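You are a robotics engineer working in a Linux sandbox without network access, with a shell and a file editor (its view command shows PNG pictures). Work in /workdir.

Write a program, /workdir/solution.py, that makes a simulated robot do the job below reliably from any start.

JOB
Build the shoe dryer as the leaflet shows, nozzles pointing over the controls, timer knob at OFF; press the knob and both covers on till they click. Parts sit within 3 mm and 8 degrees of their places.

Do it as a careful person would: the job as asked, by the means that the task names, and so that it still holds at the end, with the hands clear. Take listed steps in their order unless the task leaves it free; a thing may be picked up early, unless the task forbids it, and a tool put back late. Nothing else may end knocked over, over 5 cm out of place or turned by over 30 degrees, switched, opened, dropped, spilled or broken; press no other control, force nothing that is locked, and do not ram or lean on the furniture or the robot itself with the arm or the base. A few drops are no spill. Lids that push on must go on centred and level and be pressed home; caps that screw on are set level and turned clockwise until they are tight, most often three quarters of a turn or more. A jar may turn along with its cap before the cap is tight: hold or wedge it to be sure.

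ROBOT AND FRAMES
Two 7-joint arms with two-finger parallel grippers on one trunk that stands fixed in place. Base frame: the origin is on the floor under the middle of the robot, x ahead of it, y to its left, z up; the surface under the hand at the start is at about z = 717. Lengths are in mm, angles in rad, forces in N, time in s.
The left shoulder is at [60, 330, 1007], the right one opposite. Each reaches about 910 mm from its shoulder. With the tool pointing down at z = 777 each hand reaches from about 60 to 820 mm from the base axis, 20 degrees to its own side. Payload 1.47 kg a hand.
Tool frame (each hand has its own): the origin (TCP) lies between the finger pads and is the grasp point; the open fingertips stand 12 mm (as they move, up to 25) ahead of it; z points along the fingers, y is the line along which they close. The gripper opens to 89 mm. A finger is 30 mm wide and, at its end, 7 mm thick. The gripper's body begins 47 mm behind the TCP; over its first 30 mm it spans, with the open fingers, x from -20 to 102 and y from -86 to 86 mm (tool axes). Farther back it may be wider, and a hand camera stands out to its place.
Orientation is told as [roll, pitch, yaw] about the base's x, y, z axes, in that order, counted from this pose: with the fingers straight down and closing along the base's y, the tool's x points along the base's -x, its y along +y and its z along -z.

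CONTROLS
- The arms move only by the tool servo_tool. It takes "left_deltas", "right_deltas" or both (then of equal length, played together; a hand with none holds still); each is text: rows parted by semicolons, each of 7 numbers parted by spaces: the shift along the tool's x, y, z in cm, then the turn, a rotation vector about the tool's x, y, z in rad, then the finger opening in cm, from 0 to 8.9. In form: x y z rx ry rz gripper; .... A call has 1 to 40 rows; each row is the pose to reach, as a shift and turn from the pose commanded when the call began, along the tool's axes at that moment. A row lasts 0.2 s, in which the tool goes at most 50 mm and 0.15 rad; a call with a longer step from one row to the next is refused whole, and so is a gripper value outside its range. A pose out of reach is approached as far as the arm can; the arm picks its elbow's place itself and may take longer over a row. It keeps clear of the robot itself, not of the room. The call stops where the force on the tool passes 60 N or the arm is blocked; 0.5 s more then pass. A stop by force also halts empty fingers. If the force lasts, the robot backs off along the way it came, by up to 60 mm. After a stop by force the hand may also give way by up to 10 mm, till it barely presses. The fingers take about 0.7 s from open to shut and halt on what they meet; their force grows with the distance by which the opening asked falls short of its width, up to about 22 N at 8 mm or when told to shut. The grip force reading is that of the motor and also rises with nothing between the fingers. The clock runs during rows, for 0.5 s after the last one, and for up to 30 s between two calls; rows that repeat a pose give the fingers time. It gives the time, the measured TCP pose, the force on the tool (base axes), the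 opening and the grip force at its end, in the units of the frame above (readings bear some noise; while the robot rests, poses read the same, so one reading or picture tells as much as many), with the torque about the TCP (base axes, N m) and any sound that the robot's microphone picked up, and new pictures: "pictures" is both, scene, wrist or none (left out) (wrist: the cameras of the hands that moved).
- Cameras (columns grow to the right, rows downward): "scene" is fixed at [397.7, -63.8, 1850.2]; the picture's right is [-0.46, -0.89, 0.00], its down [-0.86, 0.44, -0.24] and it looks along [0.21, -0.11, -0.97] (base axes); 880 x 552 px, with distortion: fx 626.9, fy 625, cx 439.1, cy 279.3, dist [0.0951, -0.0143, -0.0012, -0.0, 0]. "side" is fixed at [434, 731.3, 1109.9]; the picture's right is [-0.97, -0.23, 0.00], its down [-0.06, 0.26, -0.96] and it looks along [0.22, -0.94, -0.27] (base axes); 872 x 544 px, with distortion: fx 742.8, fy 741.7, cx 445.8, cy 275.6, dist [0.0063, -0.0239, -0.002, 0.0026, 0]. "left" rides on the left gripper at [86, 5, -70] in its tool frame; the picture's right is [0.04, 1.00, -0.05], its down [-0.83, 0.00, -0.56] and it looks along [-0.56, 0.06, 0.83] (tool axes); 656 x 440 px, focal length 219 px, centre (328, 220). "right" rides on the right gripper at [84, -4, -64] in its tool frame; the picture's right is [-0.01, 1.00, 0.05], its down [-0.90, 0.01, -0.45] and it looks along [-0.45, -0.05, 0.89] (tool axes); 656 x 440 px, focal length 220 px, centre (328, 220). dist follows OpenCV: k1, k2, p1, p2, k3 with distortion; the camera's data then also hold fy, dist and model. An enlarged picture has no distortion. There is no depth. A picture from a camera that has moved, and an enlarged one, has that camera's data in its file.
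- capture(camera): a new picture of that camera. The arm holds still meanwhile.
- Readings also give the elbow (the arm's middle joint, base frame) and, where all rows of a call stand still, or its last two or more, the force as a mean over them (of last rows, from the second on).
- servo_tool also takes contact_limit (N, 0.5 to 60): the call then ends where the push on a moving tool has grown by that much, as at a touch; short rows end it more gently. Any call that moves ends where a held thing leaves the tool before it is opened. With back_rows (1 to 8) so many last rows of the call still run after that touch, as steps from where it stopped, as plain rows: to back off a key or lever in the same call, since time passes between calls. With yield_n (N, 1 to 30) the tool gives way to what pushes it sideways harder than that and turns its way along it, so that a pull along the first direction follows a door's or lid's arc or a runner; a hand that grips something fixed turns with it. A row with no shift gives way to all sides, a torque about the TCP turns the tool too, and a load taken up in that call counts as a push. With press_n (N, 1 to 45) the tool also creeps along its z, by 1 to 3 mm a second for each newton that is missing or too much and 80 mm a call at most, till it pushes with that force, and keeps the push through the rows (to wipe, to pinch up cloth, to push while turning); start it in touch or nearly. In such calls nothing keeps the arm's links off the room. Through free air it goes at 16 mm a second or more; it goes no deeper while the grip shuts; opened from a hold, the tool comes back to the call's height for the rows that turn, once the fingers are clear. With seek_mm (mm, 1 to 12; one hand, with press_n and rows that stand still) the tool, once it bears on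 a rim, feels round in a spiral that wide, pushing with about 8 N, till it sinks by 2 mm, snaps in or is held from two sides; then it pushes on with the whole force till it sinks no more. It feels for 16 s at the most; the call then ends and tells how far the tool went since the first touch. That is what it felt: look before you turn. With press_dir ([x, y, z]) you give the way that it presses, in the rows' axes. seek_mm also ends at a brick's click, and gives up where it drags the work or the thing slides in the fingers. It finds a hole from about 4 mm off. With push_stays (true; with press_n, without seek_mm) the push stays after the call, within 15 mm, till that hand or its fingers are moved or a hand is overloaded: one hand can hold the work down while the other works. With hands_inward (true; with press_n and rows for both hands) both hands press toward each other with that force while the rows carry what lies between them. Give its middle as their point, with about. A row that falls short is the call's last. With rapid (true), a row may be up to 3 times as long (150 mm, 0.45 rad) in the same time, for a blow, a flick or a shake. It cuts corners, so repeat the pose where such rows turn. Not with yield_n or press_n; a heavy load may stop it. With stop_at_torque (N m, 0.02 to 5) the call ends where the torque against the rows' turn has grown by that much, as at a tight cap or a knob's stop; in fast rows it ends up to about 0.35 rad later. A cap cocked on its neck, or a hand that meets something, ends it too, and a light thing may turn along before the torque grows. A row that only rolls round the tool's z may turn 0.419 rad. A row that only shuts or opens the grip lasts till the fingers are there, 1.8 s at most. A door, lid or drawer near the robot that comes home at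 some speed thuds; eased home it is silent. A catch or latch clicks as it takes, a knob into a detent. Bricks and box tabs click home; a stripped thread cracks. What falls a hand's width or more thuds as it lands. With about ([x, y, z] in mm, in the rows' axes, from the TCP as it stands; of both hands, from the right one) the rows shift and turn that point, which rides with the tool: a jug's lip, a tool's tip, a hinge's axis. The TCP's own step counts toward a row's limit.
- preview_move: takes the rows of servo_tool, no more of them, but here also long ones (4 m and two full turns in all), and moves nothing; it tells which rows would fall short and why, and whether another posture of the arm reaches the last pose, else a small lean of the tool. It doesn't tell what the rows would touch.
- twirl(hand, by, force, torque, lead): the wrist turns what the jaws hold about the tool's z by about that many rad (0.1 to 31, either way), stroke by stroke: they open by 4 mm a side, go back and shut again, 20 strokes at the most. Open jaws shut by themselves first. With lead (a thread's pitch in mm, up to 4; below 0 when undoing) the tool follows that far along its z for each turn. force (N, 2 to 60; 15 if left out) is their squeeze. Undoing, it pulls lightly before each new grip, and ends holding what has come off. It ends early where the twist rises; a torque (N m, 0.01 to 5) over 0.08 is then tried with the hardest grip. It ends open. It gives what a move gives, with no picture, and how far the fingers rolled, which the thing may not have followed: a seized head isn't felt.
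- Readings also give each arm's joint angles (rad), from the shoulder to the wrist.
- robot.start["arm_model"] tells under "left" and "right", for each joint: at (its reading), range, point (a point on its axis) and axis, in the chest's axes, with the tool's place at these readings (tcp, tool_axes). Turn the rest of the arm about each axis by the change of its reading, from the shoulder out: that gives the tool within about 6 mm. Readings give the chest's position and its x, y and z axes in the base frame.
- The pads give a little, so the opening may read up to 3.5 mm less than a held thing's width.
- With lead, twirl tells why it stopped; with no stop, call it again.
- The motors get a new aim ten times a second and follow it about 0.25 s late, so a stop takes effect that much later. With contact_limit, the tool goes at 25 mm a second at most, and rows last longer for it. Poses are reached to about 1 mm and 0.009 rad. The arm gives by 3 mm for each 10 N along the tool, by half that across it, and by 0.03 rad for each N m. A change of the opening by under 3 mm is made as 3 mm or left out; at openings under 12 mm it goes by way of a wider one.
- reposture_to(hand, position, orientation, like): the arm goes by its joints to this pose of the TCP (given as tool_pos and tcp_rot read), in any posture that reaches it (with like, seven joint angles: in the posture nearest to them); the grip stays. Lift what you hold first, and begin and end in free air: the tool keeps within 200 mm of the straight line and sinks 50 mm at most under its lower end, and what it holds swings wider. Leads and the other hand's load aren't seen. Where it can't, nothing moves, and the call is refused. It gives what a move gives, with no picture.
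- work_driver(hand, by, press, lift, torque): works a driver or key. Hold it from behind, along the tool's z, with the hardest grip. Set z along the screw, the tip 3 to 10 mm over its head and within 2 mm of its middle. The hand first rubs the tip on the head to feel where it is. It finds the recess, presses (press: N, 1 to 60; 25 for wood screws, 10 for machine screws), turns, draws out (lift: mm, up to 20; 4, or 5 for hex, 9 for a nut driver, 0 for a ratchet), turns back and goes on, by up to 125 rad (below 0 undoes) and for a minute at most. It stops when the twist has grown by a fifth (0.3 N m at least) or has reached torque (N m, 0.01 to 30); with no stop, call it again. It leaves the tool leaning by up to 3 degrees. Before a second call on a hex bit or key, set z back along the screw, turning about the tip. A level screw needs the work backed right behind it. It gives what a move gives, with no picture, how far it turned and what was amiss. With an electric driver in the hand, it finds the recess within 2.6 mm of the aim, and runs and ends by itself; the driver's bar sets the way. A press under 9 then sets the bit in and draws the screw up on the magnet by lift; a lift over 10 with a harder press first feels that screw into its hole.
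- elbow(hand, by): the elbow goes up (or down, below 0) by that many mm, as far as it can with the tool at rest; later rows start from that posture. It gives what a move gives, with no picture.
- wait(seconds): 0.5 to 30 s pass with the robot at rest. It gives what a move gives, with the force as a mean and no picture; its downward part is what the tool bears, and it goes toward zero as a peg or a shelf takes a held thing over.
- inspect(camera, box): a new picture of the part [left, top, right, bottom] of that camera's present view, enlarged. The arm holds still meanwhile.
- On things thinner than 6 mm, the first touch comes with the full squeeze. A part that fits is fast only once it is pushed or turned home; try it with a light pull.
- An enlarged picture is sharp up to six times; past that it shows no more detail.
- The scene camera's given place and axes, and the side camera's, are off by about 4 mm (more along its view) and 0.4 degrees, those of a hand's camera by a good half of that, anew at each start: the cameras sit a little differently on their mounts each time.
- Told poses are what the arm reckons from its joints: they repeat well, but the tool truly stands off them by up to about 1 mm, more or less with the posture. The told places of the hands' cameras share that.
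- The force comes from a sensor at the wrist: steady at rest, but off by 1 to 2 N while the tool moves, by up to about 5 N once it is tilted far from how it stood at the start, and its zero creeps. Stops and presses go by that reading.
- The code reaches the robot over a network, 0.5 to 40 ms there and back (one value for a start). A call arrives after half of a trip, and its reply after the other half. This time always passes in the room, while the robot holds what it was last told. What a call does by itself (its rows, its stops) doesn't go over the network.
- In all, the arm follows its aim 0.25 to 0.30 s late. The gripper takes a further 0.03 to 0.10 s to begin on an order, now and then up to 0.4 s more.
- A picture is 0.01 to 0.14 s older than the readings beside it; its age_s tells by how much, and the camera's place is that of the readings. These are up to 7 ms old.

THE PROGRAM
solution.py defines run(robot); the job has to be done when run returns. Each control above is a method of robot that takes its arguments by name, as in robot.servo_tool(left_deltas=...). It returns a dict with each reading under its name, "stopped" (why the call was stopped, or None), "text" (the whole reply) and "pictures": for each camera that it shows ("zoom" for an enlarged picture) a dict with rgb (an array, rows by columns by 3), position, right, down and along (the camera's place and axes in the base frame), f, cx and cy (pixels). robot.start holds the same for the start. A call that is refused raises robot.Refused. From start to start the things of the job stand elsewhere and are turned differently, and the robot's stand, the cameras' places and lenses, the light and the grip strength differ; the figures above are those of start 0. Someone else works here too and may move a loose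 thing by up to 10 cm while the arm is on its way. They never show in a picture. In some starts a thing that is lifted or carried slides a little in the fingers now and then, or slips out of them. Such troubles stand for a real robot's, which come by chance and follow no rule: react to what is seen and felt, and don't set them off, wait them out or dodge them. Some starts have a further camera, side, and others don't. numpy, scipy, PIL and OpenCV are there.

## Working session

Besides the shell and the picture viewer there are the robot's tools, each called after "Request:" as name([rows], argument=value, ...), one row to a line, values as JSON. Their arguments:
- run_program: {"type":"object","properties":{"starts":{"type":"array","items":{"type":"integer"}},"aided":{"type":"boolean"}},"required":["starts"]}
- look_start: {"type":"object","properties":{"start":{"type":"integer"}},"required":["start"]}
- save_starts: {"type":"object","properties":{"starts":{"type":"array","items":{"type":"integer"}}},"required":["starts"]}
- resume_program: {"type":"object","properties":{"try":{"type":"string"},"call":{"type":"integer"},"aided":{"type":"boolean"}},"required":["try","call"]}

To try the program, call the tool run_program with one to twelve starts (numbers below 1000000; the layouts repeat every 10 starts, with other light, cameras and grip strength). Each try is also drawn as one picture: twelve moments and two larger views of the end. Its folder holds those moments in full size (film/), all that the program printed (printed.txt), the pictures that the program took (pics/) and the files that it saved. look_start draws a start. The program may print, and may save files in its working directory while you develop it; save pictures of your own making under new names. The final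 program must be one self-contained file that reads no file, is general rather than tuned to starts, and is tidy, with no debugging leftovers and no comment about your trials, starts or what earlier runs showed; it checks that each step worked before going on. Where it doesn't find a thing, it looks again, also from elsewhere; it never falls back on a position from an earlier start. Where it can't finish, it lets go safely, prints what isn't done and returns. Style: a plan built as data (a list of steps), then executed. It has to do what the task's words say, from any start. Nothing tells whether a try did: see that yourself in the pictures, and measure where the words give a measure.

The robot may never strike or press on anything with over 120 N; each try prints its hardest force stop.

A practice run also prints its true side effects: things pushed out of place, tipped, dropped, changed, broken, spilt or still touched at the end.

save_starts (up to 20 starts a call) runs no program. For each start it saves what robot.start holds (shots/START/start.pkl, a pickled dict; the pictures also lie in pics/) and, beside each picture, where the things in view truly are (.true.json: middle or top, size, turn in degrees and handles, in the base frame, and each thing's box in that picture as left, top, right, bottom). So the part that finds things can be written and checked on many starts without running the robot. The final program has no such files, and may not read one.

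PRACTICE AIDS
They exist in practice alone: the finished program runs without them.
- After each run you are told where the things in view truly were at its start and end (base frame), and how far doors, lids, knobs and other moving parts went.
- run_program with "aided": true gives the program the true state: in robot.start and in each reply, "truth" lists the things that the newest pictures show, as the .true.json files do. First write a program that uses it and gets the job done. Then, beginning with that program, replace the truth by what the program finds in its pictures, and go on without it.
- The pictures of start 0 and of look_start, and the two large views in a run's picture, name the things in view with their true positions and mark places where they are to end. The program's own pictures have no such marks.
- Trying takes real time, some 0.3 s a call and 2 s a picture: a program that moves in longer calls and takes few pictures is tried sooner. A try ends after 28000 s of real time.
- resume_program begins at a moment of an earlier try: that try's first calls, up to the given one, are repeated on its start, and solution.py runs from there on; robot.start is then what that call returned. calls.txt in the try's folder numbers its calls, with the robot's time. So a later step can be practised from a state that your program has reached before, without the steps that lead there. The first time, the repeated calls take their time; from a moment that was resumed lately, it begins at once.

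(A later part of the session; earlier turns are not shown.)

```bash
cd /workdir && awk '/sightings/{f=1} f' runs/008_start13/log.txt | cut -c1-260
```

```text
  56 sightings [('l', 0.89), ('l', 0.78), ('l', 0.84), ('r', 0.88), ('r', 0.91), ('r', 0.89), ('l', 0.0), ('r', 0.86), ('r', 0.0), ('s', 0.92)]
  57 calibrated [744.826, -146.112, 768.087, -1.726, 1.008] rms 0.17 [ 0.5 -2.5  2.4  0.   0.  -0.1  1.3 -0.2  0.7  0.1 -0.2 -0.5  0.8 -1.1  1.   0.2  0.4  0.1]
  57    per view [0.11 0.21 0.23 0.11 0.12 0.18 0.08 0.02]
  69      found fan wheel False 1 0.71 852.48 [607.4   8.6 722.2] yaw 11.2 tilt 0.5
  72      found long tube False 0 0.52 454.40 [ 481.8 -199.7  713.1] yaw 136.4 tilt 1.2
  74      found short tube False 0 0.66 350.08 [ 482.9 -195.1  713.5] yaw 52.5 tilt 1.8
  79 clutter 2300 [-120.  243.    8.] [316. 413. 260.]
  79 clutter 100 [-73. 253.   9.] [-16. 297.  53.]
  79 clutter 41 [189. 232.  10.] [306. 266.  53.]
  79 clutter 222 [499.  -3.  10.] [583.  85. 243.]
  79 clutter 58 [ 349. -563.    8.] [ 419. -460.   24.]
  79 ==== turn 0 call 50 done 0 missing ['peg', 'peg']
  79 MOVE cedar block right cost 3.17 lean 8>10 w 34.78 open [51. 44.] tips [ 0.  -1.4 14.8] from [ 781.2 -352.   721.9] yaw 86.1 tilt 1.5 to seat [ 694.9 -226.7  758. ] yaw 81.1 tilt 0.0 short 0
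  92    #51 t=102 r 17  at [ 772.5 -351.3  805.8] err [0.3 1.5 0.7] 0.003 o 50.80 F [0.  0.  0.1] elb 7  
  93   close cedar block 0.97 161.92 0.57 [-0.97  0.09 -0.23] [ 780.2 -351.9  721.6] yaw 85.7 tilt 0.3 2 TRUE off [ 0.2 -0.9 -1.2] yaw -94.0 tilt 0
  93 MOVE cedar block right cost 2.67 lean 10>10 w 34.78 open [51. 44.] tips [ 0.  -1.4 14.8] from [ 780.2 -351.9  721.6] yaw 85.7 tilt 0.3 to seat [ 694.9 -226.7  758. ] yaw 81.1 tilt 0.0 short 0
  93    #53 t=103 r 2  at [ 771.3 -350.3  794.8] err [ 0.2  1.1 -0. ] 0.008 o 50.80 F [-0.1  0.1  0.1] elb 8  
  95    #54 t=106 r 10 {'contact_limit': 5} at [ 777.2 -351.5  761.2] err [0.2 1.4 0.8] 0.007 o 50.80 F [-0.1  0.   0. ] elb 8  
  96    #55 t=107 r 1  at [ 777.2 -351.5  761.4] err [0.2 1.4 1. ] 0.007 o 34.80 F [-0.2  0.1  0.1] elb 8  
  99    #56 t=109 r 7 {'contact_limit': 20} at [ 777.  -351.4  790.9] err [-0.   1.5  0.5] 0.005 o 34.80 F [-0.3  0.1 -0.2] elb 8  
  99   in hand cedar block 0.98 129.92 0.72 [-0.02  0.15  1.24] [ 0.1   0.24 -0.15] 3 TRUE off [ 0.1 -0.8 -0.9] yaw -94.0 tilt 0
 103    #58 t=112 r 13  at [ 692.3 -225.   823.9] err [0.1 1.1 0.9] 0.004 o 34.80 F [-0.1 -0.1 -0.1] elb 12  
 104   seat base 0.90 1689.50 0.07 [-0.53  0.01 -0.65] [ 0.19 -0.16  0.04] 4
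 104   in hand cedar block 0.98 263.04 0.45 [-0.45 -0.15  0.12] [0.38 1.65 0.33] 5 TRUE off [ 0.4 -1.3 -2.1] yaw -99.0 tilt 1
 105    #62 t=113 r 3  at [ 693.2 -226.5  811.3] err [0.2 0.9 0.6] 0.005 o 34.80 F [-0.1  0.  -0.1] elb 12  
 106    #63 t=114 r 3  at [ 693.3 -226.6  812.3] err [0.4 0.7 1.2] 0.007 o 34.80 F [-0.3 -0.1 -0.1] elb 12  
 108    #64 t=116 r 3  at [ 692.5 -225.5  811. ] err [-0.2  1.5  0.5] 0.006 o 34.80 F [-0.2  0.1  0. ] elb 13  
 111    #65 t=118 r 9 {'contact_limit': 6} at [ 692.8 -226.3  798.9] err [0.1 0.7 3.4] 0.005 o 34.80 F [-1.7 -0.7  3. ] elb 13  
 111   lowered 13.43 1.33
 113    #66 t=119 r 1  at [ 692.8 -226.   796.3] err [ 0.   0.3 -2.6] 0.002 o 44.00 F [-0.3  0.1  0.1] elb 12  
 114    #67 t=121 r 6  at [ 685.7 -225.   840.4] err [-0.7 -0.  -3. ] 0.000 o 44.00 F [-0.3 -0.1 -0.2] elb 12  
 115   seat base 0.92 1827.00 0.07 [-0.46  0.04 -0.56] [ 0.17 -0.12  0.02] 6
 115   misfit cedar block 0.94 227.84 [0.51 0.05 0.96] [-0.5   0.1   0.04] 7 TRUE off [ 0.9 -0.6 -1.4] yaw -99.0 tilt 0
 115 FITTED cedar block False
 117    #71 t=124 r 15  at [ 299.9 -329.4 1018.1] err [-0.2  0.7  1. ] 0.004 o 30.00 F [-0.1  0.   0. ] elb 52  
 118 reposture right [ 0.   -0.85 -0.    2.57  0.    1.42 -1.2 ] [-126.  -331.  1240.1] [-125.58 -330.52 1239.82]
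 119   review cedar block True 0.69 113.92 [0.45 0.56 0.04]
 120 ==== turn 1 call 75 done 1 missing ['peg', 'peg']
 124 MOVE fan wheel right cost 5.09 lean 0>0 w 13.71 open [30. 19.] tips [ 0.   0.  18.2] from [607.4   8.6 722.2] yaw 11.2 tilt 0.5 to seat [ 708.4 -140.4  743.6] yaw 21.1 tilt 0.0 short 6
 127    #76 t=133 r 16  at [606.7   9.3 810.7] err [-0.6  0.   0.3] 0.005 o 30.00 F [-0.1 -0.2 -0.1] elb 32  
 128   close fan wheel 0.81 731.20 0.41 [ 0.4   0.42 -1.73] [607.8   9.  720.5] yaw 11.1 tilt 0.1 10 TRUE off [ 0.8 -1.  -2.4] yaw 101.0 tilt 0
 129 MOVE fan wheel right cost 4.59 lean 0>0 w 13.71 open [30. 19.] tips [ 0.   0.  18.2] from [607.8   9.  720.5] yaw 11.1 tilt 0.1 to seat [ 708.4 -140.4  743.6] yaw 21.1 tilt 0.0 short 6
 130    #78 t=135 r 2  at [608.3   9.5 799.3] err [0.4 0.4 0.6] 0.004 o 30.00 F [-0.2 -0.1 -0.1] elb 33  
 132    #79 t=138 r 10 {'contact_limit': 5} at [607.6   8.8 763.5] err [0.1 0.1 0.5] 0.007 o 30.00 F [ 0.  -0.3  0. ] elb 34  
 133    #80 t=139 r 1  at [607.2   8.9 764. ] err [-0.3  0.2  1. ] 0.002 o 13.20 F [-0.3 -0.1  0.4] elb 34  
 135    #81 t=141 r 7 {'contact_limit': 20} at [607.7   9.4 789.7] err [ 0.2  0.7 -3.3] 0.003 o 4.10 F [-0.2 -0.2 -0.3] elb 33 stopped in row 6 (right hand): the held thing left the tool; the commanded pose is now the measured one 
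 135 TROUBLE the part slipped out of the fingers
 138    #82 t=145 r 17  at [ 299.9 -330.1 1017. ] err [-0.2  0.  -0.1] 0.004 o 30.00 F [ 0.   0.  -0.1] elb 1  
 139      found fan wheel False 1 0.73 859.84 [607.3   8.7 722.5] yaw 16.5 tilt 0.4
 139 ==== turn 2 call 84 done 1 missing ['peg', 'peg']
 143 MOVE fan wheel right cost 5.21 lean 0>0 w 13.71 open [30. 19.] tips [ 0.   0.  16.2] from [607.3   8.7 722.5] yaw 16.5 tilt 0.4 to seat [ 708.4 -140.4  746.6] yaw -38.9 tilt 0.0 short 9
 147    #85 t=152 r 16  at [608.    9.2 808.6] err [ 0.4  0.  -0.1] 0.004 o 30.00 F [-0.1  0.   0. ] elb 40  
 147   close fan wheel 0.81 729.92 0.41 [ 0.78  0.46 -1.25] [608.1   9.2 721.3] yaw 16.7 tilt 0.2 12 TRUE off [ 1.1 -0.8 -1.6] yaw 106.0 tilt 0
 148 MOVE fan wheel right cost 4.59 lean 0>0 w 13.71 open [30. 19.] tips [ 0.   0.  18.2] from [608.1   9.2 721.3] yaw 16.7 tilt 0.2 to seat [ 708.4 -140.4  743.6] yaw -38.9 tilt 0.0 short 6
 150    #87 t=154 r 2  at [608.5   8.8 799.4] err [ 0.4 -0.2 -0.1] 0.005 o 30.00 F [-0.1  0.   0.1] elb 40  
 152    #88 t=157 r 10 {'contact_limit': 5} at [608.3   9.3 764.1] err [ 0.6  0.1 -0.4] 0.003 o 30.00 F [-0.2 -0.2 -0.1] elb 46  
 152    #89 t=158 r 1  at [608.3   9.4 764.2] err [ 0.6  0.2 -0.3] 0.003 o 4.30 F [-0.3 -0.1 -0.1] elb 46  
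 152 TROUBLE the fingers missed the fan wheel
 153    #90 t=159 r 1  at [608.3   9.4 764.2] err [ 0.6  0.2 -0.3] 0.003 o 14.30 F [-0.3 -0.1 -0.1] elb 46  
 154    #91 t=160 r 6  at [608.    9.1 809.8] err [0.3 0.2 0.3] 0.004 o 14.30 F [-0.2  0.   0. ] elb 44  
 156    #92 t=164 r 16  at [ 299.7 -330.  1017. ] err [-0.4  0.1 -0.1] 0.004 o 30.50 F [0.  0.  0.1] elb 12  
 158   review fan wheel False 0.00 861.44 [ 0.76 -0.23  0.01]
 158      found fan wheel False 1 0.72 856.96 [662.9  40.6 722.3] yaw 15.2 tilt 0.3
 158 ==== turn 3 call 94 done 1 missing ['peg', 'peg']
 160 MOVE fan wheel right cost 5.60 lean 29>30 w 13.71 open [30. 23.] tips [ 5.   8.6 22.7] from [662.9  40.6 722.3] yaw 15.2 tilt 0.3 to seat [ 708.4 -140.4  743.6] yaw -128.9 tilt 0.0 short 6
 164    #95 t=172 r 26  at [657.8  16.5 806. ] err [ 0.8 -0.1  0.3] 0.006 o 30.50 F [-0.4  0.1 -0.1] elb 46  
 164   close fan wheel 0.86 588.16 0.40 [ 1.16  1.03 -0.91] [664.1  41.6 721.4] yaw 15.1 tilt 0.4 14 TRUE off [ 1.   0.6 -1.5] yaw 105.0 tilt 0
 165 MOVE fan wheel right cost 5.15 lean 30>30 w 13.71 open [30. 23.] tips [ 5.   8.6 22.7] from [664.1  41.6 721.4] yaw 15.1 tilt 0.4 to seat [ 708.4 -140.4  743.6] yaw -128.9 tilt 0.0 short 6
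 165    #97 t=174 r 2  at [658.5  22.  795.8] err [ 0.1 -0.3 -0.2] 0.002 o 30.50 F [ 0.1 -0.1 -0.1] elb 47  
 167    #98 t=176 r 10 {'contact_limit': 5} at [663.   39.4 765.8] err [ 0.  -0.1 -0.1] 0.003 o 30.50 F [-0.1  0.1  0. ] elb 47  
 169    #99 t=177 r 1  at [663.1  39.3 765.8] err [ 0.1 -0.2 -0.1] 0.005 o 13.20 F [-0.1  0.1 -0.1] elb 47  
 171    #100 t=179 r 7 {'contact_limit': 20} at [663.   39.6 795.8] err [ 0.   0.1 -0.1] 0.005 o 13.20 F [-0.2  0.  -0.3] elb 43  
 171   in hand fan wheel 0.82 468.16 0.31 [ 0.16  0.22 -0.31] [-0.47 -0.17  0.08] 15 TRUE off [ 0.8 -0.3 -1.2] yaw 105.0 tilt 0
 179    #102 t=188 r 39  at [ 707.5 -139.1  824.3] err [-0.2 -0.7  0.1] 0.004 o 13.20 F [-0.1 -0.1  0. ] elb 40  
 181   seat base 0.85 1833.50 0.10 [-0.36 -0.75 -0.48] [-0.18  0.17 -0.1 ] 16
 181   in hand fan wheel 0.82 935.04 0.22 [0.41 0.05 0.47] [ 0.19 -0.09 -0.08] 17 TRUE off [ 1.1 -1.  -1.4] yaw -39.0 tilt 0
 182    #106 t=189 r 3  at [ 707.7 -138.7  816.3] err [ 0.1 -0.2  0. ] 0.007 o 13.20 F [-0.2  0.   0.2] elb 39  
 183    #107 t=190 r 3  at [ 707.7 -138.7  816.3] err [ 0.4  0.4 -0.1] 0.010 o 13.20 F [-0.1  0.   0.1] elb 39  
 184    #108 t=191 r 3  at [ 706.9 -140.1  816. ] err [-0.1 -0.5 -0.4] 0.005 o 13.20 F [-0.2  0.1 -0.1] elb 42  
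 188    #109 t=195 r 16 {'contact_limit': 6} at [ 707.2 -139.6  788.7] err [0.2 0.  0.4] 0.005 o 13.20 F [ 0.   0.1 -0.1] elb 41  
 188   lowered 28.08 0.78
 191    #110 t=196 r 1  at [ 707.3 -139.1  789.6] err [0.3 0.5 1.3] 0.006 o 22.70 F [0.3 0.8 1.8] elb 40  
 192    #111 t=198 r 6  at [ 698.7 -119.1  827.7] err [-0.3 -0.3  0.3] 0.005 o 23.20 F [-0.3  0.   0. ] elb 40  
 194   seat base 0.85 1973.00 0.11 [-0.49 -0.91 -0.46] [-0.13  0.14 -0.08] 18
 194   misfit fan wheel 0.90 195.84 [ 0.2   0.23 -0.24] [ 0.2   0.31 -0.  ] 19 TRUE off [ 1.  -1.1 -1. ] yaw -42.0 tilt 0
 194 FITTED fan wheel False
 196    #115 t=202 r 16  at [ 300.  -330.1 1017.1] err [-0.1  0.   0. ] 0.002 o 30.00 F [ 0.1 -0.1 -0.1] elb 53  
 197 reposture right [ 0.   -0.85 -0.    2.58  0.    1.42 -1.2 ] [-126.  -329.9 1238.9] [-126.4  -329.76 1239.17]
 199   review fan wheel True 0.66 683.20 [ 0.09 -0.21 -0.03]
 200 ==== turn 4 call 119 done 2 missing ['peg', 'peg']
 200 MOVE air filter right cost 4.52 lean 4>0 w 48.59 open [65. 58.] tips [0.  0.  7.3] from [545.9 -76.3 717.6] yaw 2.4 tilt 4.2 to seat [ 708.4 -140.4  765.5] yaw -98.9 tilt 0.0 short 0
 202    #120 t=207 r 14  at [542.3 -80.9 791.8] err [-0.1 -0.3 -0.8] 0.006 o 64.00 F [-0.2 -0.1 -0.2] elb 30  
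 203   close air filter 0.95 329.60 0.36 [-0.97 -0.49  3.38] [545.  -76.8 721. ] yaw 1.4 tilt 0.1 22 TRUE off [ 1.  -0.8 -1.7] yaw 11.0 tilt 0
 203 MOVE air filter right cost 3.23 lean 0>0 w 48.59 open [65. 58.] tips [0.  0.  5.3] from [545.  -76.8 721. ] yaw 1.4 tilt 0.1 to seat [ 708.4 -140.4  765.5] yaw -98.9 tilt 0.0 short 0
 204    #122 t=208 r 2  at [545.5 -77.5 784.2] err [ 0.5 -0.8  0. ] 0.005 o 64.00 F [-0.2 -0.1  0. ] elb 29  
 205    #123 t=211 r 10 {'contact_limit': 5} at [544.3 -76.  748.2] err [-0.2 -0.  -0.9] 0.002 o 64.00 F [0.  0.  0.2] elb 31  
 207    #124 t=212 r 1  at [544.6 -76.3 749.7] err [ 0.1 -0.3  0.6] 0.002 o 48.30 F [0.2 0.1 2. ] elb 31  
 209    #125 t=214 r 7 {'contact_limit': 20} at [544.9 -75.8 778.9] err [ 0.4  0.2 -0.2] 0.002 o 48.30 F [-0.2 -0.1 -0.2] elb 30  
 210   in hand air filter 0.89 310.40 0.34 [-0.76 -0.04  0.5 ] [-0.12 -0.29 -0.09] 23 TRUE off [ 0.4 -0.3 -1.5] yaw 11.0 tilt 0
 213    #127 t=218 r 18  at [ 709.  -141.4  819.2] err [ 0.2 -0.5  0.1] 0.005 o 48.30 F [-0.1 -0.1  0. ] elb 12  
 214   seat base 0.92 1396.50 0.07 [-0.21 -0.1  -0.68] [ 0.12 -0.16  0.02] 24
 215   in hand air filter 0.62 620.80 0.29 [ 0.04 -0.17  0.22] [ 0.01  0.07 -0.14] 25 TRUE off [ 0.8 -0.7 -1.4] yaw -90.0 tilt 0
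 217    #131 t=220 r 4  at [ 708.5 -141.1  799.7] err [ 0.3 -0.4 -0.5] 0.007 o 48.30 F [ 0.  -0.2  0.1] elb 13  
 218    #132 t=222 r 3  at [ 708.9 -141.2  801.1] err [ 0.9 -0.5  0.3] 0.005 o 48.30 F [-0.1 -0.1 -0.1] elb 12  
 219    #133 t=223 r 3  at [ 707.7 -141.2  800.3] err [ 0.2 -0.5  0.4] 0.006 o 48.30 F [-0.2 -0.1 -0.1] elb 13  
 221    #134 t=224 r 6 {'contact_limit': 6} at [ 708.3 -141.5  793.5] err [ 0.8 -0.8  1.7] 0.005 o 48.30 F [-0.8 -0.3  2.7] elb 13  
 221   lowered 6.64 -0.16
 224    #135 t=225 r 1  at [ 708.2 -141.2  791.7] err [ 0.7 -0.5 -0.1] 0.005 o 57.20 F [0.1 0.4 0.9] elb 13  
 226    #136 t=227 r 6  at [ 707.1 -141.2  836.8] err [ 0.1 -0.5 -0. ] 0.005 o 57.20 F [-0.1 -0.2 -0.1] elb 13  
 227   seat base 0.93 1434.00 0.09 [-0.56 -0.15 -0.49] [ 0.14 -0.19  0.03] 26
 227   misfit air filter 0.64 659.20 [ 0.02 -0.28  0.01] [ 0.17 -0.3  -0.  ] 27 TRUE off [-0.2 -0.8 -1.8] yaw -90.0 tilt 0
 227 FITTED air filter False
 230    #140 t=231 r 17  at [ 300.1 -329.7 1016.9] err [ 0.   0.4 -0.2] 0.004 o 30.00 F [-0.1  0.1  0. ] elb 64  
 230 reposture right [ 0.   -0.85  0.    2.57  0.    1.42 -1.2 ] [-125.  -329.8 1240. ] [-125.05 -330.41 1240.24]
 232   review air filter True 0.96 329.60 [ 0.35 -0.47 -0.24]
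 232   review fan wheel True 0.00 0.00 [0. 0. 0.]
 233 ==== turn 5 call 144 done 3 missing ['peg', 'peg']
 233 MOVE timer knob right cost 5.18 lean 19>19 w 30.85 open [47. 40.] tips [5.7 9.9 9.9] from [563.6 102.9 720.5] yaw 51.2 tilt 0.8 to seat [721.9 -54.1 768.1] yaw -98.9 tilt 0.0 short 0
 235    #145 t=237 r 18  at [566.7  91.9 796.1] err [-0.5  0.9  0.3] 0.003 o 47.20 F [-0.2  0.  -0.1] elb 37  
 236   close timer knob 0.98 166.40 0.70 [0.49 0.96 0.41] [564.1 103.8 720.9] yaw 52.5 tilt 0.1 30 
 236 MOVE timer knob right cost 4.64 lean 19>19 w 30.85 open [47. 40.] tips [5.7 9.9 9.9] from [564.1 103.8 720.9] yaw 52.5 tilt 0.1 to seat [721.9 -54.1 768.1] yaw -98.9 tilt 0.0 short 0
 236    #147 t=238 r 2  at [567.3  96.9 787.7] err [-0.2  1.4  0.9] 0.007 o 47.20 F [-0.1 -0.2  0. ] elb 38  
 238    #148 t=241 r 10 {'contact_limit': 5} at [562.7 106.2 754.1] err [-0.4  1.   1.1] 0.008 o 47.20 F [ 0.1 -0.1  0. ] elb 38  
 239    #149 t=242 r 1  at [562.6 106.2 754. ] err [-0.5  1.   1. ] 0.004 o 30.80 F [ 0.  -0.1  0. ] elb 38  
 240    #150 t=244 r 7 {'contact_limit': 20} at [562.5 106.6 784. ] err [-0.6  1.4  1. ] 0.004 o 30.80 F [-0.1 -0.1 -0.1] elb 37  
 241   in hand timer knob 0.98 152.00 0.50 [ 0.11  0.13 -0.13] [-0.02 -0.08 -0.36] 31 
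 246    #152 t=249 r 25  at [724.1 -54.3 827. ] err [-0.   1.5  1.1] 0.008 o 30.80 F [-0.1  0.2 -0.1] elb 63  
 247   seat base 0.91 1259.50 0.11 [ 0.44 -0.72 -0.09] [ 0.03 -0.18  0.05] 32
 248   in hand timer knob 0.97 316.80 0.36 [ 0.22  0.15 -0.19] [ 0.24  0.   -0.25] 33 
 249    #156 t=251 r 3  at [724.3 -56.1 814.6] err [-0.2  1.7  1. ] 0.009 o 30.80 F [-0.2  0.   0.1] elb 63  
 253    #157 t=253 r 9 {'contact_limit': 6} at [724.8 -56.6 802.4] err [0.3 1.2 4.3] 0.009 o 30.80 F [-2.1 -1.   4.5] elb 64  
 253   lowered 14.01 1.81
 255    #158 t=254 r 1  at [724.7 -56.6 802.4] err [-0.1  0.   0. ] 0.000 o 39.20 F [0.  0.  0.2] elb 64  
 256    #159 t=256 r 6  at [712.7 -47.2 842. ] err [ 0.  -0.2 -2.7] 0.000 o 39.20 F [0. 0. 0.] elb 65  
 256   seat base 0.92 1291.50 0.13 [ 0.31 -0.67 -0.37] [ 0.04 -0.19  0.05] 34
 257   misfit timer knob 0.96 332.80 [0.21 0.16 2.04] [-0.12 -0.12 -0.09] 35 
 258    #163 t=258 r 6  at [724.9 -51.6 829.3] err [-0.1  0.6 -3. ] 0.005 o 0.00 F [ 0.   0.  -0.1] elb 45  
 261    #164 t=260 r 13 {'contact_limit': 3} at [725.7 -52.2 813.8] err [ 0.7  0.  13.5] 0.004 o 0.00 F [-0.1  0.   0.9] elb 45 stopped in row 10 (right hand): the force on the tool changed by as much as was asked; the commanded pose now lies on the row's line
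 264    #165 t=262 r 4 {'press_n': 20, 'press_dir': [0.0, 0.15, 0.99]} at [726.4 -52.3 812. ] err [ 0.7 -0.1 -1.8] 0.008 o 0.00 F [-9.8 -3.6 18.5] elb 45  ['heard: snap']
 267    #166 t=263 r 4 {'press_n': 33, 'press_dir': [-0.0, 0.15, 0.99]} at [726.3 -52.3 811.9] err [-0.1  0.  -0.1] 0.005 o 0.00 F [-16.3  -5.8  31.9] elb 46  
 271    #167 t=264 r 4 {'press_n': 45, 'press_dir': [0.0, 0.16, 0.99]} at [726.4 -52.2 811.8] err [ 0.1  0.1 -0.1] 0.002 o 0.00 F [-24.8  -9.1  44.6] elb 46  
 274    #168 t=266 r 6  at [720.9 -53.7 821.4] err [ -1.5   0.  -35.7] 0.010 o 0.00 F [-0.1  0.   0.2] elb 45  
 275   seat base 0.92 1022.50 0.13 [ 0.52 -0.14 -0.39] [ 0.11 -0.27 -0.03] 36
 275   misfit timer knob 0.98 230.40 [-0.09 -0.01  0.67] [-0.77  0.08  0.78] 37 
 275 FITTED timer knob False
 278    #172 t=271 r 20  at [ 299.4 -328.2 1017.1] err [-0.7  1.9  0. ] 0.005 o 30.00 F [0.2 0.1 0.1] elb 161  
 278 reposture right [ 0.3  -0.88 -0.2   2.58 -0.16  1.44 -1.  ] [-121. -397. 1234.] [-127.3  -332.29 1238.43]
 280   review timer knob True 0.95 166.40 [ 0.34  0.06 -0.05]
 281 ==== turn 6 call 176 done 4 missing ['peg', 'peg']
 281 MOVE cedar cover right cost 3.52 lean 11>19 w 30.04 open [46. 39.] tips [-2.8  0.  10.1] from [ 491.4 -201.7  717.6] yaw 137.1 tilt 13.5 to seat [ 694.9 -226.7  768.1] yaw 81.1 tilt 0.0 short 0
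 283    #177 t=277 r 17  at [ 492.5 -215.9  796.5] err [-0.6  0.8  0.2] 0.006 o 45.90 F [ 0.1 -0.1  0. ] elb 0  
 284   close cedar cover 0.90 402.88 0.58 [-0.31  1.27  1.55] [ 491.1 -200.4  719.2] yaw 136.9 tilt 14.8 40 
 284 MOVE cedar cover right cost 3.09 lean 11>19 w 30.04 open [46. 39.] tips [-2.8  0.  10.1] from [ 491.1 -200.4  719.2] yaw 136.9 tilt 14.8 to seat [ 694.9 -226.7  768.1] yaw 81.1 tilt 0.0 short 0
 284    #179 t=278 r 2  at [ 490.3 -213.   788.2] err [-0.7  0.4  0.1] 0.002 o 45.90 F [-0.1  0.   0.2] elb 0  
 285    #180 t=281 r 10 {'contact_limit': 5} at [ 491.4 -206.3  754.3] err [0.  0.8 0.7] 0.004 o 45.90 F [-0.1  0.1  0.2] elb 3  
 286    #181 t=282 r 1  at [ 491.5 -206.3  754.3] err [0.1 0.8 0.7] 0.004 o 30.00 F [0.  0.  0.3] elb 3  
 288    #182 t=284 r 7 {'contact_limit': 20} at [ 490.6 -206.3  783.7] err [-0.8  0.8  0.1] 0.004 o 30.00 F [-0.1 -0.1 -0.1] elb 1  
 289   in hand cedar cover 0.96 329.28 0.54 [-0.04  0.01  0.22] [0.13 0.44 0.04] 41 
 293    #184 t=288 r 17  at [ 693.1 -237.8  826.7] err [-0.1  0.4  0.1] 0.005 o 30.00 F [0.1 0.  0.1] elb 12  
 294   seat base 0.92 1688.50 0.10 [-0.6   0.46 -0.56] [ 0.03 -0.4  -0.05] 42
 294   in hand cedar cover 0.91 652.16 0.40 [-0.18  0.12  0.17] [-0.01 -0.17  0.06] 43 
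 295    #188 t=289 r 3  at [ 692.4 -236.8  818.4] err [-0.2  1.5  0.4] 0.003 o 30.00 F [-0.1 -0.2  0.2] elb 13  
 297    #189 t=290 r 3  at [ 692.5 -238.3  818.1] err [-0.2  1.1  0.4] 0.005 o 30.00 F [ 0.   0.  -0.2] elb 12  
 298    #190 t=291 r 3  at [ 692.4 -238.4  817.9] err [-0.3  0.6  0.2] 0.007 o 30.00 F [0. 0. 0.] elb 12  
 302    #191 t=294 r 11 {'contact_limit': 6} at [ 692.8 -238.   803. ] err [0.1 1.  3.7] 0.006 o 30.00 F [-2.1 -0.5  5. ] elb 11  
 302   lowered 16.95 2.05
 305    #192 t=296 r 1  at [ 692.6 -237.9  802.9] err [-0.2  0.1 -0.1] 0.002 o 39.70 F [0. 0. 0.] elb 11  
 306    #193 t=297 r 6  at [ 690.2 -253.6  841.6] err [-0.1  0.1 -3.5] 0.000 o 39.70 F [ 0.  -0.1  0. ] elb 12  
 307   seat base 0.94 1911.50 0.12 [-0.59  0.52 -0.49] [-0.01 -0.36 -0.09] 44
 307   misfit cedar cover 0.95 805.76 [0.23 0.11 1.92] [0.02 0.08 0.11] 45 
 308    #197 t=299 r 6  at [ 695.8 -226.5  831.7] err [0.6 0.1 0.5] 0.009 o 0.00 F [0.  0.  0.1] elb 28  
 311    #198 t=302 r 14 {'contact_limit': 3} at [ 695.5 -226.6  812.7] err [ 0.3  0.  13.5] 0.007 o 0.00 F [-0.2 -0.1  0.7] elb 29 stopped in row 10 (right hand): the force on the tool changed by as much as was asked; the commanded pose now lies on the row's l
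 314    #199 t=303 r 4 {'press_n': 20, 'press_dir': [-0.0, 0.0, 1.0]} at [ 695.7 -226.6  812.3] err [ 0.2  0.  -0.4] 0.007 o 0.00 F [-9.9 -1.9 20.2] elb 29  
 318    #200 t=305 r 4 {'press_n': 33, 'press_dir': [-0.0, 0.01, 1.0]} at [ 696.9 -226.8  811.8] err [ 1.2 -0.2 -0.5] 0.007 o 0.00 F [-18.2  -3.5  33.9] elb 29  
 322    #201 t=306 r 4 {'press_n': 45, 'press_dir': [0.0, 0.01, 1.0]} at [ 696.1 -227.   810.7] err [-0.8 -0.2 -1.1] 0.002 o 0.00 F [-25.1  -4.3  44.8] elb 29  ['heard: snap']
 325    #202 t=308 r 6  at [ 694.6 -226.5  826.3] err [ -0.6   0.1 -29.9] 0.008 o 0.00 F [ 0.2 -0.2  0. ] elb 29  
 326   seat base 0.94 1362.50 0.15 [-0.4   0.15 -0.51] [ 0.02 -0.35  0.02] 46
 326   misfit cedar cover 0.96 482.56 [-0.26  0.17  0.4 ] [0.73 0.05 0.15] 47 
 326 FITTED cedar cover False
 329    #206 t=313 r 24  at [ 299.7 -330.1 1016.2] err [-0.4  0.  -0.9] 0.004 o 30.00 F [ 0.  -0.2  0.3] elb 85  
 329 reposture right [-0.   -0.85 -0.    2.58  0.    1.42 -1.2 ] [-126.1 -330.1 1239. ] [-125.75 -329.73 1239.69]
 331   review cedar cover True 0.88 402.56 [0.2  0.11 0.13]
 331   review cedar block True 0.00 0.00 [0. 0. 0.]
 332 ==== turn 7 call 210 done 5 missing ['peg', 'peg']
```

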